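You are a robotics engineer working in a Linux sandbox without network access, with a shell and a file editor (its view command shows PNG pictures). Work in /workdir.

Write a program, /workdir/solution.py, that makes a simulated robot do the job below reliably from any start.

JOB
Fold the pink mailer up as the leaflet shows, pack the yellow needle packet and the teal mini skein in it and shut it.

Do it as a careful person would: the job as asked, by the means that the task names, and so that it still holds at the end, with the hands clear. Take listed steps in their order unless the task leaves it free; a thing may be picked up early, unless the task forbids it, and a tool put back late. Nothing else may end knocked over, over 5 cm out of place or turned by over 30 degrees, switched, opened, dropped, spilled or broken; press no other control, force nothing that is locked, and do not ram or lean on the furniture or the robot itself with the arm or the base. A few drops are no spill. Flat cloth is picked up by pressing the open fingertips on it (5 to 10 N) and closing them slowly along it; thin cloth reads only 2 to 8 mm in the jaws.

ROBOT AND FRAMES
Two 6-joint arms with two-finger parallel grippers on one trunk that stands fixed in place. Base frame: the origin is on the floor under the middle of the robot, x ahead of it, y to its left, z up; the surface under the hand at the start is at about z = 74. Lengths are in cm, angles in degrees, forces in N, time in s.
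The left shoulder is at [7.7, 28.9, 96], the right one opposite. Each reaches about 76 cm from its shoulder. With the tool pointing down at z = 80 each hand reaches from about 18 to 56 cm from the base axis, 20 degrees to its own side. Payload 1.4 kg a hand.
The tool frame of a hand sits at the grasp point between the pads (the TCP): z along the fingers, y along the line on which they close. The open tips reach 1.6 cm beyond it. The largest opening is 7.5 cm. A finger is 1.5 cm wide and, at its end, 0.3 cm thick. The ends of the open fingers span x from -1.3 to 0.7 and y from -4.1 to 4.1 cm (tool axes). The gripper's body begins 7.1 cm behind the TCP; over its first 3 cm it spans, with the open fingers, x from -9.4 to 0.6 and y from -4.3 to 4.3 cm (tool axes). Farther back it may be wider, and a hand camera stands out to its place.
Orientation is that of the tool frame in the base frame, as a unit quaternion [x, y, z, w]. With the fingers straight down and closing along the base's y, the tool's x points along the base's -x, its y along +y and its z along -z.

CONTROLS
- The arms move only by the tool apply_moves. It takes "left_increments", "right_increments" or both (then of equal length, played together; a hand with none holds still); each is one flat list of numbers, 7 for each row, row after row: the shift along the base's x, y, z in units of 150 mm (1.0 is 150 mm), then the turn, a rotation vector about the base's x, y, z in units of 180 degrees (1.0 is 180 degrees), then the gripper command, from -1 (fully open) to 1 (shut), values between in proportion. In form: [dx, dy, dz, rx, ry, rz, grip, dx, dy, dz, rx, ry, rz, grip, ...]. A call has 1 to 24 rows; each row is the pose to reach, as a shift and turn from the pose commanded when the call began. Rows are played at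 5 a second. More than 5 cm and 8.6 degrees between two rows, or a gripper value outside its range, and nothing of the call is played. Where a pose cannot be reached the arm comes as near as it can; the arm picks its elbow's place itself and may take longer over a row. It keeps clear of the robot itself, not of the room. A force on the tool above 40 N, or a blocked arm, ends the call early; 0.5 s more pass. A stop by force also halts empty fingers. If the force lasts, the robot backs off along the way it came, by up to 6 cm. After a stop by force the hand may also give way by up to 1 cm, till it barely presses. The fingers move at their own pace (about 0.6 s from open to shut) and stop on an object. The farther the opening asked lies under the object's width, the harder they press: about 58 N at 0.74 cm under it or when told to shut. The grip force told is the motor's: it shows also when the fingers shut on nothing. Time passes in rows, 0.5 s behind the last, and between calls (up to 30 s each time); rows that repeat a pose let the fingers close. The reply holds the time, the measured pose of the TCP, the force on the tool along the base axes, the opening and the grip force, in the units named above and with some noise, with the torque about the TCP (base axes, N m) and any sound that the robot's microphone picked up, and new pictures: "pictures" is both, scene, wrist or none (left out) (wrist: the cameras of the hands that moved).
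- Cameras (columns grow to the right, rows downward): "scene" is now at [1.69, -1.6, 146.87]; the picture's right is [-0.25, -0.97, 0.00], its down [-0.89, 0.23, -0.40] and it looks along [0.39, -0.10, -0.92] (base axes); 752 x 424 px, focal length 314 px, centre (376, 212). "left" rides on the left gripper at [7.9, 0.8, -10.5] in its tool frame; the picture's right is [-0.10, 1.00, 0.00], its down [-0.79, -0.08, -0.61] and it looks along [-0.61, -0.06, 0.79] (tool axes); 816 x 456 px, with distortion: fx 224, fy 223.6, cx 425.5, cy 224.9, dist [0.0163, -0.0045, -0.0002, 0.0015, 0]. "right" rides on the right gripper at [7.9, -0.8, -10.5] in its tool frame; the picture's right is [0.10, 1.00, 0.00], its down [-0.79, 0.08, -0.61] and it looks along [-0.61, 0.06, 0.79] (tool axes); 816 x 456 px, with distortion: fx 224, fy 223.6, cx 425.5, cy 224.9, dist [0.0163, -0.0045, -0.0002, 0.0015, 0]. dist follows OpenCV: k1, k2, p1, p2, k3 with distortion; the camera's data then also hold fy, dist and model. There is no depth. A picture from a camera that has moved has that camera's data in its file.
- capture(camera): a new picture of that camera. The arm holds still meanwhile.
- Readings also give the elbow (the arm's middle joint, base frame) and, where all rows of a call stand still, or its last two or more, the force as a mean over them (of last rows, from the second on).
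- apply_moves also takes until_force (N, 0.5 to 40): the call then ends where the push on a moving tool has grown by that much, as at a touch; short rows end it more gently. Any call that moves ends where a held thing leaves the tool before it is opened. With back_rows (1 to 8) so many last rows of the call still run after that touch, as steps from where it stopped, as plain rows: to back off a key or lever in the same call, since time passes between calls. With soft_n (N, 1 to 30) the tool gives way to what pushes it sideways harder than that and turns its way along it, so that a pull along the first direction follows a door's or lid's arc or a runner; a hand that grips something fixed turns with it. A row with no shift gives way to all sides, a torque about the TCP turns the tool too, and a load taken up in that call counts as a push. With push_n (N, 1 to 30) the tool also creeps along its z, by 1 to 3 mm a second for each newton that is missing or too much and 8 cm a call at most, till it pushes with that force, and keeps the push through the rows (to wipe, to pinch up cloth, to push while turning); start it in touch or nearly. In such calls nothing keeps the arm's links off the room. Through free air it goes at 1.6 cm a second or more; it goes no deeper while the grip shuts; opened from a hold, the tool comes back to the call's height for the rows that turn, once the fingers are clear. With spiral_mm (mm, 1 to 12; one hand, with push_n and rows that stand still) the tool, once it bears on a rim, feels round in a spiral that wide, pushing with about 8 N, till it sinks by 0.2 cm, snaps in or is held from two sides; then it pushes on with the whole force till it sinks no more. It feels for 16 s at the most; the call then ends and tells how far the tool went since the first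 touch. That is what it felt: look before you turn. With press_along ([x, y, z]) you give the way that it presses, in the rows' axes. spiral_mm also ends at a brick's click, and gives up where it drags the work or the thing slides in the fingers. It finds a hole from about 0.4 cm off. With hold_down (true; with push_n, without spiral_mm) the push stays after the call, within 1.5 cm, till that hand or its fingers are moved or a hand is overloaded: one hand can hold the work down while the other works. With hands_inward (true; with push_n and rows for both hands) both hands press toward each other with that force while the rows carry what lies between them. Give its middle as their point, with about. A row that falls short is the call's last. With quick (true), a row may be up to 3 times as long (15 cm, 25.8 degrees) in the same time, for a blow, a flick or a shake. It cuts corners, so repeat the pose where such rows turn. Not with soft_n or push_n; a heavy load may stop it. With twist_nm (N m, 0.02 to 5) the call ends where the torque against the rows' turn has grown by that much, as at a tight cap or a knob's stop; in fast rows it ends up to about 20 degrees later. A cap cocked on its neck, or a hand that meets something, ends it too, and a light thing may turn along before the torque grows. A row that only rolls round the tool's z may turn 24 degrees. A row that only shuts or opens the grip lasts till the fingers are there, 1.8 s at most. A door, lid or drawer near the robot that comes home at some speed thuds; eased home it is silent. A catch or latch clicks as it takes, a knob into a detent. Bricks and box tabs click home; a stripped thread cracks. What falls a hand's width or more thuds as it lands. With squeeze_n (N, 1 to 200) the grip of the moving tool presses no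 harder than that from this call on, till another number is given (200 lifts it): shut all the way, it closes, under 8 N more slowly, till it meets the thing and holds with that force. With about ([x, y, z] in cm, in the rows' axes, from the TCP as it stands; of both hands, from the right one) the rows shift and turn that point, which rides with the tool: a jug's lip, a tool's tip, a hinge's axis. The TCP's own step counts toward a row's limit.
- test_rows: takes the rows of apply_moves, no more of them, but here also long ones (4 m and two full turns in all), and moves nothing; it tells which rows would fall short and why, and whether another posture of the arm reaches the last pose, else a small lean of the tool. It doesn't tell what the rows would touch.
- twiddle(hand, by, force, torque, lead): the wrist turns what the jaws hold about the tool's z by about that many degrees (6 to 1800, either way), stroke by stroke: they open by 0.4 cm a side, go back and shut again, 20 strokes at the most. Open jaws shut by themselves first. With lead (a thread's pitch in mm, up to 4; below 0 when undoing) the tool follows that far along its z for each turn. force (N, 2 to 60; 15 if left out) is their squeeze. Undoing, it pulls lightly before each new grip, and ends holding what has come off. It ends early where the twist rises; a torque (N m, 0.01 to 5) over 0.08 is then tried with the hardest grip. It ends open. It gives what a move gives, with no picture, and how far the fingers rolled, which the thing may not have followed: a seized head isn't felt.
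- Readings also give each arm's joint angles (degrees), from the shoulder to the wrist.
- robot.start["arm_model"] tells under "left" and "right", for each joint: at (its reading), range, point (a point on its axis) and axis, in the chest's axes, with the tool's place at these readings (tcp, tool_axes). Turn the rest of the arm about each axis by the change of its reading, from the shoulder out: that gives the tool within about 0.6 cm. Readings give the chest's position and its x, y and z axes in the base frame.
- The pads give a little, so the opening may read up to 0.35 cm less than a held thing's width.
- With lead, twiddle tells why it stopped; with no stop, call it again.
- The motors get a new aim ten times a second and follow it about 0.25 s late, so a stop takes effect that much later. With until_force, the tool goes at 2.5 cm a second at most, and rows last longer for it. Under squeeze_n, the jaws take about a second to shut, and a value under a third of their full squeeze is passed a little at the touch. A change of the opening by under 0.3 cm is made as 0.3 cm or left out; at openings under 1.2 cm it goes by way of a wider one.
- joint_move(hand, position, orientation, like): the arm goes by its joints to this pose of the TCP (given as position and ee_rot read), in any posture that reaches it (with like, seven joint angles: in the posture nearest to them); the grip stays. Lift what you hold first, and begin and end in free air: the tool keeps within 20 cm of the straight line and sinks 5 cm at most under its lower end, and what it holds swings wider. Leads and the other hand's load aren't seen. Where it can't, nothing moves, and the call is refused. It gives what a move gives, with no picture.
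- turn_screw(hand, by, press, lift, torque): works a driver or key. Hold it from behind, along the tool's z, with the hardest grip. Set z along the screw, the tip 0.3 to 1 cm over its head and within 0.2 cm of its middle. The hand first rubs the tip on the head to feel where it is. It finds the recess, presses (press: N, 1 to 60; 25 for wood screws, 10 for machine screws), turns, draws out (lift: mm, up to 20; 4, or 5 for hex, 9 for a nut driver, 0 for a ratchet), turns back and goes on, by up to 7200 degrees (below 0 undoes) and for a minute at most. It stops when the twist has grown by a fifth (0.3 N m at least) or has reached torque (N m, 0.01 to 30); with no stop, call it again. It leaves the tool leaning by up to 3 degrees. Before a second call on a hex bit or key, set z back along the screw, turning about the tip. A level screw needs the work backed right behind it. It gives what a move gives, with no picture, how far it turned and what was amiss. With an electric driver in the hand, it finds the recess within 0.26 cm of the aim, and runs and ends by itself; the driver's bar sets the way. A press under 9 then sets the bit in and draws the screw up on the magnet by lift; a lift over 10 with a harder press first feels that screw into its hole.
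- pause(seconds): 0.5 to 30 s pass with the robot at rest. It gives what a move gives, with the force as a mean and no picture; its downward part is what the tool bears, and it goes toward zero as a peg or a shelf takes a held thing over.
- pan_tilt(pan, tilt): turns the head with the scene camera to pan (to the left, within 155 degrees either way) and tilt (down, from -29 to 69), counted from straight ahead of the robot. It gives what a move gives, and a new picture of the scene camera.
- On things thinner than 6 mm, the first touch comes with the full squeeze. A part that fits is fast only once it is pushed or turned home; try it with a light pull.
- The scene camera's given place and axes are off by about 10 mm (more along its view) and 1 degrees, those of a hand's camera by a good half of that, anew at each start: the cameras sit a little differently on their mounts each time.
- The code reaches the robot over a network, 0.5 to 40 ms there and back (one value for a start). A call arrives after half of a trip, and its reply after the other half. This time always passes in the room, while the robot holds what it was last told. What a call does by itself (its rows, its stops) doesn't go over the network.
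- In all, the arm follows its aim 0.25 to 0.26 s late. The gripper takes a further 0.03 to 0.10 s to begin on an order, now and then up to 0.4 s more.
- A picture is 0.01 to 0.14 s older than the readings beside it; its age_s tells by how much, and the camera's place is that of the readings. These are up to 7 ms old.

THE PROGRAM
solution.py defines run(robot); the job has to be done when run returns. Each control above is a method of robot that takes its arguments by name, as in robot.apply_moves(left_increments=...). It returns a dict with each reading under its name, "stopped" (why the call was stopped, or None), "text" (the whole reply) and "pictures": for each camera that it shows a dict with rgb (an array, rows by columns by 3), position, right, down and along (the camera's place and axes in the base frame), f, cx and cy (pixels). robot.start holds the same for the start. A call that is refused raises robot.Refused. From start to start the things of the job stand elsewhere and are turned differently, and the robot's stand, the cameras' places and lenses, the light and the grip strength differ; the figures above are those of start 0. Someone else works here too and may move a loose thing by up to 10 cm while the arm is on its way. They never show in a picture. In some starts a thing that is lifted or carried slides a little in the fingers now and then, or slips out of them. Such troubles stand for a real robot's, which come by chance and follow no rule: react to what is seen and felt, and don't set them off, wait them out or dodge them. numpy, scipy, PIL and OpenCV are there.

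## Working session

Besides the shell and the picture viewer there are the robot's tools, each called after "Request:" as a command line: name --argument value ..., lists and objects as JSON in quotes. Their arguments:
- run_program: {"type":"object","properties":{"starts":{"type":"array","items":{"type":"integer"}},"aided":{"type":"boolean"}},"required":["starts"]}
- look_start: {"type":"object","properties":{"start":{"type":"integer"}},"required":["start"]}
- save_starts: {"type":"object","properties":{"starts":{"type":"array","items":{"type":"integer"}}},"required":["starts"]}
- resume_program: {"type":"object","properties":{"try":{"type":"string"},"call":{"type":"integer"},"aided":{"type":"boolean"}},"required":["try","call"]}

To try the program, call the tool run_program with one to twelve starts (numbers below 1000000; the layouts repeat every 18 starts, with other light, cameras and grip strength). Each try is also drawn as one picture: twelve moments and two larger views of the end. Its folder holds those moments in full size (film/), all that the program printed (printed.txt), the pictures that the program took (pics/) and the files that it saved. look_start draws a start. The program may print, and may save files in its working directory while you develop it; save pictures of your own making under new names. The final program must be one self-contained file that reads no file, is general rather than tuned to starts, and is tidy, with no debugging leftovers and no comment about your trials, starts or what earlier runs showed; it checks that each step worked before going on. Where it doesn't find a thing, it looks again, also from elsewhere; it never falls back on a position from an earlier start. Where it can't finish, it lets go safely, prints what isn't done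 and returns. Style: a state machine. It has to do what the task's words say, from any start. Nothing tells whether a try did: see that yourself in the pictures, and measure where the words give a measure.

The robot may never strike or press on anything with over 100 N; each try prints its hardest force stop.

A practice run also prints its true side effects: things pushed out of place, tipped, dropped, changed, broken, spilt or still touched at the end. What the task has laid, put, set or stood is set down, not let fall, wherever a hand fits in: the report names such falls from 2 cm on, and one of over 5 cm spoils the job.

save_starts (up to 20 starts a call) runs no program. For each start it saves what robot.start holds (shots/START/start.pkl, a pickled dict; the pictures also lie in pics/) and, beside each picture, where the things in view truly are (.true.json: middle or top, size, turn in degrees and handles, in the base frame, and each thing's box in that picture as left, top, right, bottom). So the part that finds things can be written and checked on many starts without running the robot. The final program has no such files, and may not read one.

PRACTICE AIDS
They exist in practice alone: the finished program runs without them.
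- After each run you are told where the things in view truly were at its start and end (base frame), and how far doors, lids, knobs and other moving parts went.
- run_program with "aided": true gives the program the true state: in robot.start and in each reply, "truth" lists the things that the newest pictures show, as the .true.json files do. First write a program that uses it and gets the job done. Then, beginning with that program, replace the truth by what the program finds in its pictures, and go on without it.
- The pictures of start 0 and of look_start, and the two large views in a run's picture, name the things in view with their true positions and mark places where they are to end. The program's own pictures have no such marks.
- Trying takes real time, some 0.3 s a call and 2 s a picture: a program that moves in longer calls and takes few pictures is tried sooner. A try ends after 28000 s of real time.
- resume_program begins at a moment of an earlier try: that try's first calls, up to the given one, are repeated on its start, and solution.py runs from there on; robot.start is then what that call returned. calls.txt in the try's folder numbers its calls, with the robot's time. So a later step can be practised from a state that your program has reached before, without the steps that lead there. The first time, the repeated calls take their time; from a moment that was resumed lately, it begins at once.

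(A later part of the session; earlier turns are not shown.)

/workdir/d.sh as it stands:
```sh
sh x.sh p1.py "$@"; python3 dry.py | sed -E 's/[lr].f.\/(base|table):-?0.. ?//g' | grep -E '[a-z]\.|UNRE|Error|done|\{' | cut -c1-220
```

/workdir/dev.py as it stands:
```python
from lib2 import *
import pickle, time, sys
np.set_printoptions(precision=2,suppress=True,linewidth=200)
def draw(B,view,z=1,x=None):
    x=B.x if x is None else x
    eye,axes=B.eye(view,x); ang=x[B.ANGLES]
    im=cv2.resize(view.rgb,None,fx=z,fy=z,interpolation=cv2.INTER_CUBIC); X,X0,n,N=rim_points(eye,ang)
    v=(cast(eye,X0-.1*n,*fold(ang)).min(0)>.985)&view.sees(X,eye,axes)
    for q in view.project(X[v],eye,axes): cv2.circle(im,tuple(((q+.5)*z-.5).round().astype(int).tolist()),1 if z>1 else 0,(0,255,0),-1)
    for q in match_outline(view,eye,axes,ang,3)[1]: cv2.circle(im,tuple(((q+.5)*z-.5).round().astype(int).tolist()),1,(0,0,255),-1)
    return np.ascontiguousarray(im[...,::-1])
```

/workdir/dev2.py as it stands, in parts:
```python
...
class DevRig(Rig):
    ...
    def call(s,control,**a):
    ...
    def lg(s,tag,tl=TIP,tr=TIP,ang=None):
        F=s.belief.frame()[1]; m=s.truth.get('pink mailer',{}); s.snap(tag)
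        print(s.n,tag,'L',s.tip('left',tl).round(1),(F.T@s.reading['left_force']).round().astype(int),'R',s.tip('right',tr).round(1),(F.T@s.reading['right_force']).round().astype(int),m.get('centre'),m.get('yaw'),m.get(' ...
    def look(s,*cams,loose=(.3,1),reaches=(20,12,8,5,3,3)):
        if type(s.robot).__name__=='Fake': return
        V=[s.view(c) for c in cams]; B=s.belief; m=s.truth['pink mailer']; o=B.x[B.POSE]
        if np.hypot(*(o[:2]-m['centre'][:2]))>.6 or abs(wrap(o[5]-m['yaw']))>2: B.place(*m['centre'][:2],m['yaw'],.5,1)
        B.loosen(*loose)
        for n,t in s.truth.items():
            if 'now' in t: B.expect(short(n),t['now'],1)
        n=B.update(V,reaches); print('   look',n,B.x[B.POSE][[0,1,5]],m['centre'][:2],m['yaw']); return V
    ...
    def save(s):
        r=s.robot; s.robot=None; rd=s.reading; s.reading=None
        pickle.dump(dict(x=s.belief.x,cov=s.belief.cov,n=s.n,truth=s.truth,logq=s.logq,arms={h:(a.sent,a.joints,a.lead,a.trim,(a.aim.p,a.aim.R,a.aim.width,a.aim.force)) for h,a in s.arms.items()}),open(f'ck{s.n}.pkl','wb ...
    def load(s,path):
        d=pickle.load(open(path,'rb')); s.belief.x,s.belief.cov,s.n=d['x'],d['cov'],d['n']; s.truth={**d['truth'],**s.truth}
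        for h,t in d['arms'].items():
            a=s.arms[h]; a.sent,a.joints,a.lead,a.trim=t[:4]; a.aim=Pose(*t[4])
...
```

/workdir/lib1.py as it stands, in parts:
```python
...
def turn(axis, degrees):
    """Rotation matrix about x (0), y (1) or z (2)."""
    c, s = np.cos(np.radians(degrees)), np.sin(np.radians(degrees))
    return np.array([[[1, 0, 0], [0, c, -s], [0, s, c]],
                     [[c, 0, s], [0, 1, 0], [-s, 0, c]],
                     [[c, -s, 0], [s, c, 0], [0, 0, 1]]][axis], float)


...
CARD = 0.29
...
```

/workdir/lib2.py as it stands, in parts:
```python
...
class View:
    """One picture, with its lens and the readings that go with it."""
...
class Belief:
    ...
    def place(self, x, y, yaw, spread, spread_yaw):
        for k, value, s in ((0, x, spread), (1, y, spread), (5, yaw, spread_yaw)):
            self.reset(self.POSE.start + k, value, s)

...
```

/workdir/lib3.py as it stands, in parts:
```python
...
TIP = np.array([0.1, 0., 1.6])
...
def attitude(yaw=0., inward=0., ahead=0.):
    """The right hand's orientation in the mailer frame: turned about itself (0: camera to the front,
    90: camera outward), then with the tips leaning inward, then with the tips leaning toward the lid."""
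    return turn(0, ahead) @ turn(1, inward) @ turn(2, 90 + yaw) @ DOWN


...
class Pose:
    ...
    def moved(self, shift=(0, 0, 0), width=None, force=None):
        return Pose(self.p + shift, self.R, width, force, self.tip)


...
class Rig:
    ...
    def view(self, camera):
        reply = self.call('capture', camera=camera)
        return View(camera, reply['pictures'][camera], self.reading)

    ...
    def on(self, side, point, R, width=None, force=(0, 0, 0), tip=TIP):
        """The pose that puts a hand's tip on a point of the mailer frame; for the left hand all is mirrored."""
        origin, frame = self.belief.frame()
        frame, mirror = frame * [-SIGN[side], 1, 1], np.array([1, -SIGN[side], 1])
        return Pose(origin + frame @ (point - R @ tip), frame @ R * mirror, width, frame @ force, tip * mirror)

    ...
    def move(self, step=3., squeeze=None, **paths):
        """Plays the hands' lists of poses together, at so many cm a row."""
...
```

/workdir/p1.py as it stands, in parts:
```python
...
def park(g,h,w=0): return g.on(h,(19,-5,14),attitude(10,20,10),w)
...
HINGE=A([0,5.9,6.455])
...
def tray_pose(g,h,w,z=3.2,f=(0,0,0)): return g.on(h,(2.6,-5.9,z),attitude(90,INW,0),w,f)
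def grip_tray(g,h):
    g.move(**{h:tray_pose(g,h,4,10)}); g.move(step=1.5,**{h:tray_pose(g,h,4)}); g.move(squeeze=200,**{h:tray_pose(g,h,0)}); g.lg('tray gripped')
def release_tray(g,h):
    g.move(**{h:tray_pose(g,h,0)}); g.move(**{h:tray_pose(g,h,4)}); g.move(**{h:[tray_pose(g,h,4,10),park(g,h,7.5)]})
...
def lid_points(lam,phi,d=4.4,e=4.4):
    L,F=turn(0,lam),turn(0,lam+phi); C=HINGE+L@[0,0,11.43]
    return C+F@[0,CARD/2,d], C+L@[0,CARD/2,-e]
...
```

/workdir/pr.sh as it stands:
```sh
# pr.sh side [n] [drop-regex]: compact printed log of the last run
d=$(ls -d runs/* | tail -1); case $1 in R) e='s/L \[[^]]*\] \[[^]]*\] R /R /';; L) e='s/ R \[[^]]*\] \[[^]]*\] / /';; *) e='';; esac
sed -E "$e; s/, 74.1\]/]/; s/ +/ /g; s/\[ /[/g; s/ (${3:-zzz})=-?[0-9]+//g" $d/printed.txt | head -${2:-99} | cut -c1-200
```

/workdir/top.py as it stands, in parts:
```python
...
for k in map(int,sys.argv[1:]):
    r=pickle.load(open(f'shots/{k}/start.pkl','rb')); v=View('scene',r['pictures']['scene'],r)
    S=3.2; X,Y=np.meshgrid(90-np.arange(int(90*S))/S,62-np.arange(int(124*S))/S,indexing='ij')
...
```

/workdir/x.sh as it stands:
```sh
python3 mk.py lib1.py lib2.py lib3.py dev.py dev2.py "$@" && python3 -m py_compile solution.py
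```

```bash
cd /workdir && ls v | head -50; ls runs/048_start6/pics | tail; cat runs/050_start6/printed.txt | cut -c1-250 | head -30; cat shots/6/*.true.json | head -c 5000
```

```text
a.png
b.png
scenes0.png
scenes1.png
scenes2.png
401_right.json
401_right.png
419_scene.json
419_scene.png
420_left.json
420_left.png
421_right.json
421_right.png
444_scene.json
444_scene.png
355 start L [-19.   -4.9  14. ] [ 0 -1  1] R [19.6 -5.1 13.9] [ 0 -2 -1] [39.7, 0.3, 74.1] -89.0 0 back=89 front=90 LBE=90 LFE=90 LI=89 LW=91 LO=90 LT=90 lid=-10 RBE=90 RFE=90 RI=94 RW=91 RO=90 RT=86 flap=61
357 wall held L [-8.7 -2.8  6.5] [-3 -1 17] R [16.3  8.  17.7] [-1 -2  0] [39.8, 0.1, 74.1] -89.0 0 back=89 front=90 LBE=90 LFE=90 LI=89 LW=91 LO=90 LT=90 lid=-10 RBE=90 RFE=90 RI=94 RW=91 RO=90 RT=86 flap=61
358 behind lid L [-8.7 -2.9  6.4] [ 0 -1 14] R [-6.1 10.  15.2] [ 2 -2  0] [43.5, 2.2, 74.2] -63.0 0 back=88 front=90 LBE=90 LFE=90 LI=89 LW=96 LO=90 LT=90 lid=-18 RBE=90 RFE=90 RI=94 RW=92 RO=90 RT=86 flap=46
359 l10 L [-8.7 -2.9  6.4] [-1 -1 14] R [-6.   3.9 15.6] [-1  3  0] [43.5, 2.2, 74.1] -63.0 0 back=89 front=90 LBE=90 LFE=90 LI=89 LW=98 LO=90 LT=90 lid=-12 RBE=90 RFE=90 RI=94 RW=91 RO=90 RT=86 flap=49
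360 l30 L [-8.7 -2.9  6.4] [-1  1 14] R [-5.9  0.3 14.6] [-1  2  0] [43.5, 2.2, 74.1] -63.0 0 back=89 front=90 LBE=90 LFE=90 LI=89 LW=98 LO=90 LT=90 lid=-12 RBE=90 RFE=90 RI=94 RW=91 RO=90 RT=86 flap=49
361 l48 L [-8.7 -2.9  6.4] [-1  0 15] R [-5.6 -2.3 12.6] [-2  2  0] [43.5, 2.2, 74.1] -63.0 0 back=89 front=90 LBE=90 LFE=90 LI=89 LW=98 LO=90 LT=90 lid=-12 RBE=90 RFE=90 RI=94 RW=91 RO=90 RT=86 flap=49
363 back L [-8.7 -2.9  6.4] [-1 -1 14] R [-6.3  6.2 16.2] [0 0 0] [43.5, 2.2, 74.1] -63.0 0 back=89 front=90 LBE=90 LFE=90 LI=89 LW=98 LO=90 LT=90 lid=-12 RBE=90 RFE=90 RI=94 RW=91 RO=90 RT=86 flap=49
saved 367
Traceback (most recent call last):
  File "solution.py", line 919, in run
    lean_lid(g,'right'); g.view('scene'); g.save(); fork_lid(g,'right'); g.view('scene'); g.save()
                                                    ~~~~~~~~^^^^^^^^^^^
  File "solution.py", line 903, in fork_lid
    g.move(**{h:push(lam0,phi0,0,2.5)}); g.look(h); g.lg('above flap',tr=FT(),ang=dict(lid=lam0,flap=phi0)); g.save()
    ~~~~~~^^^^^^^^^^^^^^^^^^^^^^^^^^^^^
  File "solution.py", line 517, in move
    rows.append({side: Pose(*self.command(side, pose), pose.width) for side, pose in poses.items()})
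                             ~~~~~~~~~~~~^^^^^^^^^^^^
  File "solution.py", line 493, in command
    raise Trouble(f'the {side} arm cannot reach {np.round(pose.p)}')
<run_path>.Trouble: the right arm cannot reach [48. -1. 98.]cat: 'shots/6/*.true.json': No such file or directory
```

View /workdir/runs/050_start6/film.png

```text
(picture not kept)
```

```bash
cd /workdir && ls shots/6 shots/6/pics; python3 - <<'E'
import pickle
d=pickle.load(open('runs/048_start6/ck355.pkl','rb'))
for k,t in d['truth'].items():
    if k in('lid','tuck flap','pink mailer','right lid wing','teal mini skein','right inner wall') or 'leaf' in k or 'goal' in k: print(k,t)
print(list(d['truth']))
E
cat runs/048_start6/printed.txt | sed -E 's/ [LR](BE|FE|I|O|T)=[0-9]+//g' | cut -c1-190 | tail -28
```

```text
shots/6:
pics
start.pkl

shots/6/pics:
000_left.json
000_left.png
000_left.true.json
000_right.json
000_right.png
000_right.true.json
000_scene.json
000_scene.png
000_scene.true.json
pink mailer {'name': 'pink mailer', 'centre': [39.7, 0.3, 74.1], 'size': [18.6, 11.8, 0.3], 'yaw': -89.0, 'tilt': 0, 'foot_top_z': [74.0, 74.3]}
teal mini skein {'name': 'teal mini skein', 'centre': [40.4, 3.0, 76.0], 'size': [8.8, 3.5, 3.6], 'yaw': 0.0, 'tilt': 166, 'foot_top_z': [73.8, 78.2]}
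right inner wall {'name': 'pink mailer right inner wall', 'centre': [39.8, -8.3, 77.4], 'handles': [[39.8, -8.3, 75.1]], 'moves': 'turns', 'axis': [-1.0, -0.01, 0.0], 'pivot': [39.8, -8.4, 80.5], 'now': 93.7, 'shut_open': [90.0, 0.0]}
lid {'name': 'pink mailer lid', 'centre': [46.7, 0.4, 86.1], 'moves': 'turns', 'axis': [0.01, -1.0, 0.0], 'pivot': [45.7, 0.4, 80.4], 'now': -10.1, 'shut_open': [90.0, 0.0]}
right lid wing {'name': 'pink mailer right lid wing', 'centre': [44.5, -7.8, 86.6], 'handles': [[42.6, -7.8, 88.2]], 'moves': 'turns', 'axis': [-0.19, 0.0, -0.98], 'pivot': [46.8, -7.8, 85.9], 'now': 90.6, 'shut_open': [90.0, 0.0]}
tuck flap {'name': 'pink mailer tuck flap', 'centre': [45.7, 0.4, 93.5], 'handles': [[44.1, 0.4, 94.8]], 'moves': 'turns', 'axis': [0.01, -1.0, 0.0], 'pivot': [47.8, 0.4, 91.7], 'now': 60.7, 'shut_open': [90.0, 0.0]}
['pink mailer', 'yellow needle packet', 'inside', 'teal mini skein', 'left front ear', 'right front ear', 'left outer wall', 'left wall top', 'left inner wall', 'front wall', 'right outer wall', 'right wall top', 'right inner wall', 'left back ear', 'back wall', 'right back ear', 'left lid wing', 'lid', 'right lid wing', 'tuck flap']
348 carried L [-19.2  -5.1  14. ] [0 0 1] R [16.8 -4.5  8.4] [ 1  0 -1] [39.6, 0.3, 74.1] -89.0 0 back=89 front=90 LW=91 lid=-10 RW=91 flap=61
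349 over L [-19.2  -5.1  14. ] [0 0 0] R [2.7 0.3 8.2] [ 2 -1  0] [39.6, 0.3, 74.1] -89.0 0 back=89 front=90 LW=91 lid=-10 RW=91 flap=61
350 down L [-19.2  -5.1  14. ] [0 0 0] R [ 3.  -0.   0.8] [1 0 2] [39.7, 0.3, 74.1] -89.0 0 back=89 front=90 LW=91 lid=-10 RW=91 flap=61
351 opened L [-19.2  -5.1  14. ] [ 1 -1  0] R [2.9 0.2 0.7] [0 0 1] [39.7, 0.3, 74.1] -89.0 0 back=89 front=90 LW=91 lid=-10 RW=91 flap=61
   look 379 [ 39.61   0.42 -89.53] [39.7, 0.3] -89.0
saved 355
356 above flap L [-19.   -4.9  14. ] [ 0 -1  1] R [-0.1  4.5 22.3] [ 2 -2 -2] [39.7, 0.3, 74.1] -89.0 0 back=89 front=90 LW=91 lid=-10 RW=91 flap=61
357 touch L [-19.   -4.9  14. ] [-1  0  1] R [ 0.3  4.3 20.2] [-2  2  2] [39.7, 0.3, 74.4] -89.0 3 back=89 front=90 LW=91 lid=-10 RW=91 flap=81
358 p-2/72 L [-19.   -4.9  14. ] [ 1 -1  0] R [ 0.3  1.7 18.9] [-2  2  2] [39.7, 0.3, 74.1] -89.0 0 back=90 front=90 LW=91 lid=-5 RW=91 flap=88
359 p4/83 L [-19.   -4.9  14. ] [-1 -1 -1] R [ 0.3  1.3 18.1] [ 1  2 10] [39.7, 0.3, 74.1] -89.0 0 back=90 front=90 LW=91 lid=-4 RW=91 flap=94
360 p10/94 L [-19.   -4.9  14. ] [ 1 -1  0] R [ 0.1  2.9 17.2] [ 6  2 20] [39.7, 0.3, 74.1] -89.0 0 back=90 front=90 LW=91 lid=-14 RW=91 flap=108
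361 p15/105 L [-19.   -4.9  14. ] [0 0 0] R [-0.3  2.1 14.9] [-1  2  2] [32.4, 0.7, 76.2] -89.0 21 back=91 front=90 LW=91 lid=-22 RW=90 flap=128
362 p20/116 L [-19.   -4.9  14. ] [-1 -1  0] R [ 0.3 -0.3 13.3] [ 1 -3  0] [27.1, 0.8, 76.7] -92.0 26 back=91 front=90 LW=91 lid=-15 RW=90 flap=64
363 k30 L [-19.   -4.9  14. ] [ 0  1 -1] R [ 0.7 -3.  12.2] [-1  2  1] [26.8, 0.8, 76.0] -92.0 18 back=91 front=90 LW=91 lid=-15 RW=90 flap=72
364 k40 L [-19.   -4.9  14. ] [ 0 -1  0] R [ 0.6 -3.9 10.6] [0 2 1] [26.8, 0.8, 75.8] -94.0 16 back=90 front=90 LW=91 lid=-14 RW=90 flap=96
365 k50 L [-19.   -4.9  14. ] [ 1 -1  0] R [ 0.3 -3.7  9.6] [1 1 7] [26.8, 0.6, 76.8] -91.0 27 back=90 front=90 LW=91 lid=5 RW=90 flap=107
366 k58 L [-19.   -4.9  14. ] [ 1 -1  1] R [ 0.1 -3.3  8.6] [0 3 7] [27.5, 0.6, 78.0] -91.0 42 back=90 front=90 LW=91 lid=31 RW=90 flap=110
367 k63 L [-19.   -4.9  14. ] [ 0 -1  0] R [ 0.1 -3.4  7.7] [2 2 8] [28.2, 0.6, 78.7] -91.0 52 back=89 front=90 LW=91 lid=50 RW=90 flap=107
368 k68 L [-19.   -4.9  14. ] [ 0 -1 -1] R [-0.  -3.1  7.4] [ 5 -3 22] [27.9, 0.7, 78.5] -90.0 48 back=84 front=91 LW=91 lid=54 RW=90 flap=111
saved 368
369 let go L [-19.   -4.9  14. ] [1 0 0] R [ 0.5 -4.8  8. ] [1 0 3] [25.6, 0.1, 78.8] -88.0 54 back=89 front=91 LW=91 lid=36 RW=90 flap=100
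370 d78 L [-19.   -4.9  14. ] [ 1 -1  0] R [ 0.9 -5.5  6.9] [0 0 1] [20.5, 1.2, 79.6] -96.0 71 back=89 front=91 LW=91 lid=26 RW=90 flap=75
371 d86 L [-19.   -4.9  14. ] [ 0  0 -1] R [ 1.2 -6.1  5.8] [ 0 -1  1] [19.8, 1.4, 80.0] -100.0 89 back=89 front=91 LW=91 lid=23 RW=90 flap=66
372 d92 L [-19.   -4.9  14. ] [ 1 -1 -1] R [ 1.1 -6.1  5. ] [0 0 0] [19.6, 1.3, 80.0] -99.0 89 back=89 front=91 LW=91 lid=22 RW=90 flap=66
373 held L [-19.   -4.9  14. ] [0 0 1] R [ 1.1 -6.1  4.9] [0 0 1] [19.6, 1.3, 80.0] -99.0 89 back=89 front=91 LW=91 lid=22 RW=90 flap=66
374 up L [-19.   -4.9  14. ] [0 1 0] R [ 0.  -5.  11.1] [ 1  0 -1] [19.6, 1.3, 80.0] -99.0 89 back=89 front=91 LW=91 lid=22 RW=90 flap=65
376 later L [-19.   -4.9  14. ] [ 0 -1  0] R [19.1 -5.3 13.8] [-1 -1  0] [19.6, 1.3, 80.0] -99.0 89 back=89 front=91 LW=91 lid=22 RW=90 flap=65
saved 377
```

```bash
cd /workdir && cat >> p1.py <<'E'
def fork_pose(g,h,lam,phi,pitch,w=None,f=0,up=0,d=4.4,inl=30):
    L=turn(0,lam); C=HINGE+L@[0,0,11.43]; pf=C+turn(0,lam+phi)@[0,CARD/2,d]; n=L[:,1]; t=turn(0,pitch)[:,1]
    w=w or (C+n*CARD/2-pf)@n/(t@n)
    return g.on(h,pf+[0,0,up],attitude(90,inl,pitch),w,(0,0,-f),TIP+[0,w/2,0])
def fork2(g,h):
    lam0,phi0=g.truth['lid']['now']+g.truth['back wall']['now']-90,g.truth['tuck flap']['now']
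    FT=lambda:TIP+[0,g.arms[h].aim.width/2,0]
    g.move(**{h:[g.on(h,(14,2,24),attitude(70,30,0),7),fork_pose(g,h,lam0,phi0,-5,7,up=2.5)]})
    for k in range(30,36): g.belief.cov[k,k]+=.4**2
    g.look(h); g.lg('above flap',tr=FT(),ang=dict(lid=lam0,flap=phi0)); g.save()
    g.move(step=.7,**{h:fork_pose(g,h,lam0,phi0,-5,7)}); g.lg('touch',tr=FT())
    for lam,phi,p,w,f in ((-7,80,-10,7,2),(-3,98,-15,7,3),(0,102,-18,None,3),(10,104,-18,None,3),(20,108,-15,None,3),(30,114,-3,None,3),(40,120,10,None,3),(50,122,21,None,3),(58,122,29,None,3),(64,122,35,None,3),(69,122,40,None,3)):
        g.move(step=.6,**{h:fork_pose(g,h,lam,phi,p,w,f)}); g.lg(f'k{lam}/{phi} w{g.arms[h].aim.width:.1f}/{g.reading[h+"_grip_width"]}',tr=FT(),ang=dict(lid=lam,flap=phi))
    g.save(); w=g.arms[h].aim.width
    def press(lam,ahead,ww,f): return g.on(h,lid_points(lam,122)[1],attitude(90,30,ahead),ww,(0,0,-f),TIP+[0,-ww/2,0])
    g.move(step=.6,**{h:[press(69,22,w+.5,3),press(71,8,7.5,4)]}); g.lg('let go',ang=dict(lid=72,flap=100))
    for lam in (78,86,92):
        g.move(step=.6,**{h:press(lam,5,7.5,6)}); g.lg(f'd{lam}',ang=dict(lid=lam,flap=90))
    g.call('pause',seconds=15); g.lg('held')
    g.move(step=1,**{h:press(90,5,7.5,0).moved((0,0,5))}); g.lg('up'); g.move(**{h:park(g,h)}); g.call('pause',seconds=20); g.lg('later')
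E
cat > e35.py <<'E'
TRAY=dict(front=89,back=89,RBE=90,RFE=90,LBE=90,LFE=90,RO=90,RT=90,RI=90,LO=90,LT=90,LI=90)
def run(robot):
    g=DevRig(robot); g.load('/workdir/runs/048_start6/ck355.pkl'); g.lg('start',ang=dict(TRAY,RW=91,LW=91,flap=62,lid=-10))
    grip_tray(g,'right'); g.belief.place(36.5,0,-90,.5,1); g.move(step=1.5,right=tray_pose(g,'right',0)); release_tray(g,'right'); g.view('scene'); g.look('left','right'); g.save()
    fork2(g,'right'); g.view('scene'); g.save()
E
sh d.sh e35.py
```

```text
1 tray gripped r.f+/front:-0.3 r.f-/front:-0.1
above flap {'right': (array([44.91, -0.72, 98.26]), array([ 32.64,  47.2 ,  37.17,  80.71,  63.53, -55.43]))}
2 above flap r.q:[32, 50, 34, 84, 62, -54]
3 touch r.f+/flap:-0.2
4 k-7/80 w7.0/7.0 r.f+/flap:-0.3
5 k-3/98 w7.0/7.0 r.f+/flap:-0.1
6 k0/102 w4.7/4.7094957677649685 r.f+/flap:-0.1 r.f-/lid:-0.2 r.f-/flap:0.4
7 k10/104 w5.0/5.039234385440175 r.f+/flap:-0.1 r.f-/lid:-0.2
8 k20/108 w5.3/5.34022489033765 r.f+/flap:-0.1 r.f-/lid:-0.2
9 k30/114 w5.0/5.036037972836413 r.f+/flap:-0.1 r.f-/lid:-0.2
10 k40/120 w4.7/4.651147367097488 r.f+/flap:-0.0 r.f-/lid:-0.2
11 k50/122 w4.5/4.5199643732381904 r.f+/flap:-0.0 r.f-/lid:-0.2
12 k58/122 w4.5/4.5199643732381904 r.f+/flap:-0.0 r.f-/lid:-0.2
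13 k64/122 w4.5/4.5199643732381904 r.f+/flap:-0.0 r.f-/lid:-0.2
14 k69/122 w4.5/4.5199643732381904 r.f+/front:0.4 r.f+/flap:-0.0 r.f-/lid:-0.2
15 let go r.f-/lid:-0.1
16 d78 r.f-/lid:-0.2
17 d86 r.f-/lid:-0.2
18 d92 r.f-/lid:-0.2
19 held r.f-/lid:-0.2
dry done {}
```

```bash
cd /workdir && sed -i 's/d=4.4,inl=30)/d=4.4,inl=38)/; s/attitude(90,30,ahead),ww/attitude(90,38,ahead),ww/' p1.py && sh d.sh e35.py | head -8
```

```text
1 tray gripped r.f+/front:-0.3 r.f-/front:-0.1
3 touch r.f+/flap:-0.2
4 k-7/80 w7.0/7.0 r.f+/flap:-0.3
5 k-3/98 w7.0/7.0 r.f+/flap:-0.2
6 k0/102 w4.7/4.7094957677649685 r.f+/flap:-0.1 r.f-/lid:-0.2 r.f-/flap:0.4
7 k10/104 w5.0/5.039234385440175 r.f+/flap:-0.1 r.f-/lid:-0.2
8 k20/108 w5.3/5.34022489033765 r.f+/flap:-0.1 r.f-/lid:-0.2
9 k30/114 w5.0/5.036037972836413 r.f+/flap:-0.1 r.f-/lid:-0.2
```

Request:
resume_program --try "048_start6" --call 355 --aided true

```text
start 6: the program ran to its end; ended at 740 s after 33 calls; force stops 0; side effects: none; picture: runs/051_start6/film.png
truly, at the start (base frame, cm): pink mailer middle [42.3, -0.2, 74.1], turned -72.0 degrees; yellow needle packet middle [32.3, -41.0, 74.8], turned -42.0 degrees; pink mailer inside top [42.7, -0.1, 74.3], turned -72.0 degrees; teal mini skein middle [47.6, 26.1, 75.7], turned -33.0 degrees; pink mailer left front ear middle [30.3, 8.1, 74.1], turned to -0.0 degrees (shut 90.0, open 0.0); pink mailer right front ear middle [37.4, -14.0, 74.1], turned to -0.0 degrees (shut 90.0, open 0.0); pink mailer left outer wall middle [38.5, 11.7, 74.1], turned to -0.0 degrees (shut 90.0, open 0.0); pink mailer left wall top middle [37.4, 15.0, 74.1], turned to 0.0 degrees (shut 90.0, open 0.0); pink mailer left inner wall middle [36.4, 18.3, 74.1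], turned to 0.0 degrees (shut 90.0, open 0.0); pink mailer front wall middle [33.8, -3.0, 74.1], turned to 0.0 degrees (shut 90.0, open 0.0); pink mailer right outer wall middle [46.2, -12.1, 74.1], turned to -0.0 degrees (shut 90.0, open 0.0); pink mailer right wall top middle [47.3, -15.4, 74.1], turned to 0.0 degrees (shut 90.0, open 0.0); pink mailer right inner wall middle [48.3, -18.7, 74.1], turned to 0.0 degrees (shut 90.0, open 0.0); pink mailer left back ear middle [47.3, 13.6, 74.1], turned to 0.0 degrees (shut 90.0, open 0.0); pink mailer back wall middle [51.0, 2.6, 74.1], turned to -0.0 degrees (shut 90.0, open 0.0); pink mailer right back ear middle [54.4, -8.5, 74.1], turned to 0.0 degrees (shut 90.0, open 0.0)
truly, at the end (base frame, cm): pink mailer middle [35.7, 0.0, 74.1], turned -93.0 degrees; yellow needle packet middle [35.9, -3.0, 75.1], turned -2.0 degrees; pink mailer inside top [36.1, 0.0, 74.3], turned -93.0 degrees; teal mini skein middle [36.7, 2.8, 76.0], turned -4.0 degrees; pink mailer left wall top middle [36.2, 9.0, 80.5], turned to 90.3 degrees (shut 90.0, open 0.0); pink mailer right wall top middle [35.3, -9.0, 80.5], turned to 85.4 degrees (shut 90.0, open 0.0); pink mailer left outer wall middle [36.2, 9.4, 77.3], turned to 89.6 degrees (shut 90.0, open 0.0); pink mailer right outer wall middle [35.3, -9.3, 77.3], turned to 89.6 degrees (shut 90.0, open 0.0); pink mailer left lid wing middle [36.2, 8.2, 77.9], turned to 90.8 degrees (shut 90.0, open 0.0); pink mailer left inner wall middle [36.1, 8.7, 77.3], turned to 89.0 degrees (shut 90.0, open 0.0); pink mailer right lid wing middle [35.4, -8.1, 77.9], turned to 90.5 degrees (shut 90.0, open 0.0); pink mailer right inner wall middle [35.3, -8.6, 77.4], turned to 93.9 degrees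 (shut 90.0, open 0.0); pink mailer right back ear middle [38.5, -9.1, 77.1], turned to 89.5 degrees (shut 90.0, open 0.0); pink mailer lid middle [35.8, 0.0, 80.2], turned to 91.2 degrees (shut 90.0, open 0.0); pink mailer tuck flap middle [30.1, 0.3, 77.2], turned to 88.4 degrees (shut 90.0, open 0.0); pink mailer front wall middle [29.8, 0.3, 77.3], turned to 89.4 degrees (shut 90.0, open 0.0)
truly, parts that move: pink mailer left front ear turns from 90 (shut) to 0 (open) degrees: -0 at the start, -0 to -0 on the way, -0 at the end; pink mailer right front ear turns from 90 (shut) to 0 (open) degrees: -0 at the start, -0 to -0 on the way, -0 at the end; pink mailer left outer wall turns from 90 (shut) to 0 (open) degrees: -0 at the start, -0 to 89.6 on the way, 89.6 at the end; pink mailer left wall top turns from 90 (shut) to 0 (open) degrees: 0 at the start, 0 to 90.5 on the way, 90.3 at the end; pink mailer left inner wall turns from 90 (shut) to 0 (open) degrees: 0 at the start, 0 to 89 on the way, 89 at the end; pink mailer front wall turns from 90 (shut) to 0 (open) degrees: 0 at the start, 0 to 90 on the way, 89.4 at the end; pink mailer right outer wall turns from 90 (shut) to 0 (open) degrees: -0 at the start, -0 to 89.6 on the way, 89.6 at the end; pink mailer right wall top turns from 90 (shut) to 0 (open) degrees: 0 at the start, 0 to 85.6 on the way, 85.4 at the end
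14. ] [0 0 1] R [ 0.3 -3.6 10.8] [0 0 3] [35.7, 0.0, 74.1] -90.0 0 back=91 front=90 LBE=90 LFE=90 LI=89 LW=91 LO=90 LT=90 lid=38 RBE=90 RFE=90 RI=94 RW=90 RO=90 RT=86 flap=131
376 k50/122 w4.5/4.5 L [-19.5  -2.3  14. ] [-1  0  0] R [ 0.4 -4.1  9.1] [ 0 -1  4] [35.7, 0.0, 74.1] -90.0 0 back=91 front=90 LBE=90 LFE=90 LI=89 LW=91 LO=90 LT=90 lid=49 RBE=90 RFE=90 RI=94 RW=90 RO=90 RT=86 flap=133
377 k58/122 w4.5/4.53 L [-19.5  -2.3  14. ] [-1  0  1] R [ 0.4 -4.4  7.5] [ 0 -2  4] [35.8, 0.0, 74.1] -90.0 0 back=91 front=90 LBE=90 LFE=90 LI=89 LW=91 LO=90 LT=90 lid=59 RBE=90 RFE=90 RI=94 RW=90 RO=90 RT=86 flap=133
378 k64/122 w4.5/4.53 L [-19.5  -2.3  14. ] [0 1 0] R [ 0.5 -4.5  6.4] [ 1 -1  5] [35.8, 0.0, 74.1] -91.0 0 back=91 front=90 LBE=90 LFE=90 LI=89 LW=91 LO=90 LT=90 lid=68 RBE=90 RFE=90 RI=94 RW=90 RO=90 RT=86 flap=132
379 k69/122 w4.5/4.53 L [-19.5  -2.3  14. ] [ 0 -1  0] R [ 0.5 -4.5  5.5] [ 1 -1  4] [35.9, 0.0, 74.1] -91.0 0 back=91 front=90 LBE=90 LFE=90 LI=89 LW=91 LO=90 LT=90 lid=74 RBE=90 RFE=90 RI=94 RW=90 RO=90 RT=86 flap=132
saved 379
380 let go L [-19.5  -2.3  14. ] [0 0 0] R [-0.1 -3.7  8.4] [1 1 5] [36.4, 0.3, 74.1] -92.0 0 back=91 front=90 LBE=90 LFE=90 LI=89 LW=91 LO=90 LT=90 lid=66 RBE=90 RFE=90 RI=94 RW=90 RO=90 RT=85 flap=104
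381 d78 L [-19.5  -2.3  14. ] [0 0 0] R [ 0.5 -4.9  7.1] [ 0 -1  1] [35.7, -0.1, 74.1] -92.0 0 back=91 front=90 LBE=90 LFE=90 LI=89 LW=91 LO=90 LT=90 lid=82 RBE=90 RFE=90 RI=94 RW=90 RO=90 RT=85 flap=96
382 d86 L [-19.5  -2.3  14. ] [ 0 -1  0] R [ 0.5 -5.3  6.2] [ 5 -2 15] [35.5, -0.2, 74.1] -92.0 0 back=91 front=89 LBE=90 LFE=90 LI=89 LW=91 LO=90 LT=90 lid=91 RBE=90 RFE=90 RI=94 RW=90 RO=90 RT=85 flap=88
383 d92 L [-19.5  -2.3  14. ] [-1 -1  0] R [ 0.1 -4.8  6.1] [ 6 -3 18] [36.0, 0.3, 74.1] -93.0 0 back=91 front=89 LBE=90 LFE=90 LI=89 LW=91 LO=90 LT=90 lid=92 RBE=90 RFE=90 RI=94 RW=90 RO=90 RT=85 flap=88
384 held L [-19.5  -2.3  14. ] [ 0  0 -1] R [ 0.  -4.7  6. ] [ 6 -4 19] [36.0, 0.3, 74.1] -93.0 0 back=91 front=89 LBE=90 LFE=90 LI=89 LW=91 LO=90 LT=90 lid=92 RBE=90 RFE=90 RI=94 RW=90 RO=90 RT=85 flap=88
385 up L [-19.5  -2.3  14. ] [ 0  0 -1] R [ 0.1 -4.8 11.1] [-1  0 -1] [35.7, 0.0, 74.1] -93.0 0 back=91 front=89 LBE=90 LFE=90 LI=89 LW=91 LO=90 LT=90 lid=91 RBE=90 RFE=90 RI=94 RW=90 RO=90 RT=85 flap=88
387 later L [-19.5  -2.3  14. ] [0 0 1] R [19.2 -5.  13.8] [0 0 0] [35.7, 0.0, 74.1] -93.0 0 back=91 front=89 LBE=90 LFE=90 LI=89 LW=91 LO=90 LT=90 lid=91 RBE=90 RFE=90 RI=94 RW=90 RO=90 RT=85 flap=88
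saved 388
```

```bash
cd /workdir; sh pr.sh R 30 '[LR](BE|FE|I|O|T|W)|front|back'; grep -c SAYS runs/051_start6/printed.txt
```

```text
355 start R [19.6 -5.1 13.9] [0 -2 -1] [39.7, 0.3] -89.0 0 lid=-10 flap=61
358 tray gripped R [2.7 -6.1 2.8] [0 0 4] [39.5, 0.3, 74.2] -89.0 0 lid=-10 flap=61
 look 375 [36.67 -0.19 -90.75] [36.6, -0.1] -90.0
saved 365
 look 63 [36.73 -0.15 -90.17] [36.6, -0.1] -90.0
367 above flap R [0.2 4.5 22.9] [1 -2 -1] [36.6, -0.1] -90.0 0 lid=-10 flap=61
saved 367
368 touch R [0.2 4.3 20.3] [0 3 1] [36.6, -0.1] -90.0 0 lid=-7 flap=68
369 k-7/80 w7.0/6.88 R [0.1 2.9 18.9] [0 0 2] [36.6, -0.1] -90.0 0 lid=-3 flap=83
370 k-3/98 w7.0/6.91 R [0.3 1.5 17.2] [0 -1 3] [36.6, -0.1] -90.0 0 lid=2 flap=101
371 k0/102 w4.7/4.68 R [0.3 1.2 16.9] [-2 2 1] [36.6, -0.1] -90.0 0 lid=2 flap=107
372 k10/104 w5.0/4.99 R [0.3 -0.3 15.8] [0 1 3] [36.6, -0.1] -90.0 0 lid=10 flap=109
373 k20/108 w5.3/5.42 R [0.3 -1.6 14.3] [-1 2 3] [36.4, -0.1] -90.0 0 lid=16 flap=117
374 k30/114 w5.0/4.9 R [0.3 -2.8 12.6] [0 0 4] [35.9, -0.1] -90.0 0 lid=26 flap=126
375 k40/120 w4.7/4.56 R [0.3 -3.6 10.8] [0 0 3] [35.7, 0.0] -90.0 0 lid=38 flap=131
376 k50/122 w4.5/4.5 R [0.4 -4.1 9.1] [0 -1 4] [35.7, 0.0] -90.0 0 lid=49 flap=133
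377 k58/122 w4.5/4.53 R [0.4 -4.4 7.5] [0 -2 4] [35.8, 0.0] -90.0 0 lid=59 flap=133
378 k64/122 w4.5/4.53 R [0.5 -4.5 6.4] [1 -1 5] [35.8, 0.0] -91.0 0 lid=68 flap=132
379 k69/122 w4.5/4.53 R [0.5 -4.5 5.5] [1 -1 4] [35.9, 0.0] -91.0 0 lid=74 flap=132
saved 379
380 let go R [-0.1 -3.7 8.4] [1 1 5] [36.4, 0.3] -92.0 0 lid=66 flap=104
381 d78 R [0.5 -4.9 7.1] [0 -1 1] [35.7, -0.1] -92.0 0 lid=82 flap=96
382 d86 R [0.5 -5.3 6.2] [5 -2 15] [35.5, -0.2] -92.0 0 lid=91 flap=88
383 d92 R [0.1 -4.8 6.1] [6 -3 18] [36.0, 0.3] -93.0 0 lid=92 flap=88
384 held R [0. -4.7 6. ] [6 -4 19] [36.0, 0.3] -93.0 0 lid=92 flap=88
385 up R [0.1 -4.8 11.1] [-1 0 -1] [35.7, 0.0] -93.0 0 lid=91 flap=88
387 later R [19.2 -5. 13.8] [0 0 0] [35.7, 0.0] -93.0 0 lid=91 flap=88
saved 388
0
```

View /workdir/runs/051_start6/film.png

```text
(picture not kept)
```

```bash
cd /workdir && python3 - <<'E'
from dev import *
ims=[];ms=[]
for k in range(18):
    s=pickle.load(open(f'shots/{k}/start.pkl','rb')); v=View('scene',s['pictures']['scene'],s)
    im=v.rgb[...,::-1].copy(); m=(v.pink>.18*v.smooth[...,0])&(v.pink>12)
    c,_=cv2.findContours(m.astype('u1'),cv2.RETR_LIST,cv2.CHAIN_APPROX_NONE); cv2.drawContours(im,c,-1,(0,255,0),1)
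    im=cv2.resize(im[:360,60:700],None,fx=.62,fy=.62,interpolation=cv2.INTER_AREA); cv2.putText(im,str(k),(3,16),0,.6,(0,0,255),2); ims.append(im)
    import json; T=json.load(open(f'shots/{k}/pics/000_scene.true.json')); T=T if isinstance(T,list) else T.get('things',T)
    m=[t for t in T if t['name']=='pink mailer'][0]; print(k,m['centre'],m['size'],s['head pan, tilt'] if 'head pan, tilt' in s else '',np.round(v.position),[ (t['name'][:6],t['centre'][:2],t['size']) for t in T if 'mailer' not in t['name']])
ims+= [ims[0]*0]*2
cv2.imwrite('v/a.png',np.vstack([np.hstack(ims[i:i+4]) for i in range(0,20,4)]))
E
```

```text
0 [27.7, -2.9, 74.1] [18.6, 11.8, 0.3] [-14.3, 66.5] [  2.  -2. 147.] [('yellow', [43.3, -32.3], [8.5, 2.4, 1.7]), ('teal m', [28.7, 20.0], [8.8, 3.5, 3.6])]
1 [26.3, -0.5, 74.1] [18.6, 11.8, 0.3] [-6.6, 70.9] [  1.  -1. 146.] [('yellow', [25.5, -37.2], [8.5, 2.4, 1.7]), ('teal m', [29.9, 27.1], [8.8, 3.5, 3.6])]
2 [41.0, -11.4, 74.1] [18.6, 11.8, 0.3] [-25.6, 56.6] [  2.  -3. 148.] [('yellow', [42.4, -32.3], [8.5, 2.4, 1.7]), ('teal m', [51.5, 20.5], [8.8, 3.5, 3.6])]
3 [33.8, 5.9, 74.1] [18.6, 11.8, 0.3] [5.2, 67.0] [  2.   1. 147.] [('yellow', [36.6, -28.6], [8.5, 2.4, 1.7]), ('teal m', [24.3, 29.6], [8.8, 3.5, 3.6])]
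4 [29.6, 8.3, 74.1] [18.6, 11.8, 0.3] [1.7, 67.2] [  2.   0. 147.] [('yellow', [27.3, -31.0], [8.5, 2.4, 1.7]), ('teal m', [34.8, 32.9], [8.8, 3.5, 3.6])]
5 [42.8, 6.5, 74.1] [18.6, 11.8, 0.3] [2.2, 61.5] [  3.   0. 147.] [('yellow', [42.2, -33.4], [8.5, 2.4, 1.7]), ('teal m', [39.0, 33.6], [8.8, 3.5, 3.6])]
6 [42.3, -0.2, 74.1] [18.6, 11.8, 0.3] [-11.0, 61.9] [  2.  -1. 147.] [('yellow', [32.3, -41.0], [8.5, 2.4, 1.7]), ('teal m', [47.6, 26.1], [8.8, 3.5, 3.6])]
7 [40.5, -11.2, 74.1] [18.6, 11.8, 0.3] [-0.9, 62.8] [  2.  -0. 147.] [('yellow', [40.0, -31.7], [8.5, 2.4, 1.7]), ('teal m', [43.9, 28.1], [8.8, 3.5, 3.6])]
8 [37.1, -2.2, 74.1] [18.6, 11.8, 0.3] [-9.8, 62.8] [  2.  -1. 147.] [('yellow', [47.2, -37.4], [8.5, 2.4, 1.7]), ('teal m', [35.7, 25.6], [8.8, 3.5, 3.6])]
9 [40.9, 14.4, 74.1] [18.6, 11.8, 0.3] [12.1, 63.8] [  2.   1. 147.] [('yellow', [25.2, -20.4], [8.5, 2.4, 1.7]), ('teal m', [53.7, 39.8], [8.8, 3.5, 3.6])]
10 [44.5, 8.6, 74.1] [18.6, 11.8, 0.3] [25.1, 56.0] [  3.   3. 148.] [('yellow', [67.4, -16.7], [8.5, 2.4, 1.7]), ('teal m', [62.2, 34.1], [8.8, 3.5, 3.6])]
11 [45.9, 5.2, 74.1] [18.6, 11.8, 0.3] [10.6, 54.3] [  3.   2. 148.] [('yellow', [40.9, -27.5], [8.5, 2.4, 1.7]), ('teal m', [41.2, 26.1], [8.8, 3.5, 3.6])]
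12 [43.4, 0.4, 74.1] [18.6, 11.8, 0.3] [-6.5, 57.8] [  3.  -1. 148.] [('yellow', [46.4, -37.1], [8.5, 2.4, 1.7]), ('teal m', [50.6, 23.7], [8.8, 3.5, 3.6])]
13 [46.7, 12.5, 74.1] [18.6, 11.8, 0.3] [-8.4, 57.2] [  3.  -1. 148.] [('yellow', [47.0, -12.0], [8.5, 2.4, 1.7]), ('teal m', [52.3, 33.0], [8.8, 3.5, 3.6])]
14 [32.1, 10.7, 74.1] [18.6, 11.8, 0.3] [-6.6, 65.7] [  2.  -1. 147.] [('yellow', [44.0, -29.4], [8.5, 2.4, 1.7]), ('teal m', [36.5, 28.6], [8.8, 3.5, 3.6])]
15 [46.5, -0.2, 74.1] [18.6, 11.8, 0.3] [-6.9, 53.6] [  4.  -1. 149.] [('yellow', [37.9, -28.8], [8.5, 2.4, 1.7]), ('teal m', [57.7, 27.2], [8.8, 3.5, 3.6])]
16 [44.3, -10.8, 74.1] [18.6, 11.8, 0.3] [-19.4, 51.5] [  3.  -3. 149.] [('yellow', [45.7, -45.0], [8.5, 2.4, 1.7]), ('teal m', [58.7, 28.5], [8.8, 3.5, 3.6])]
17 [39.5, 3.2, 74.1] [18.6, 11.8, 0.3] [1.9, 63.4] [  2.   0. 147.] [('yellow', [32.9, -31.3], [8.5, 2.4, 1.7]), ('teal m', [43.0, 35.7], [8.8, 3.5, 3.6])]
```

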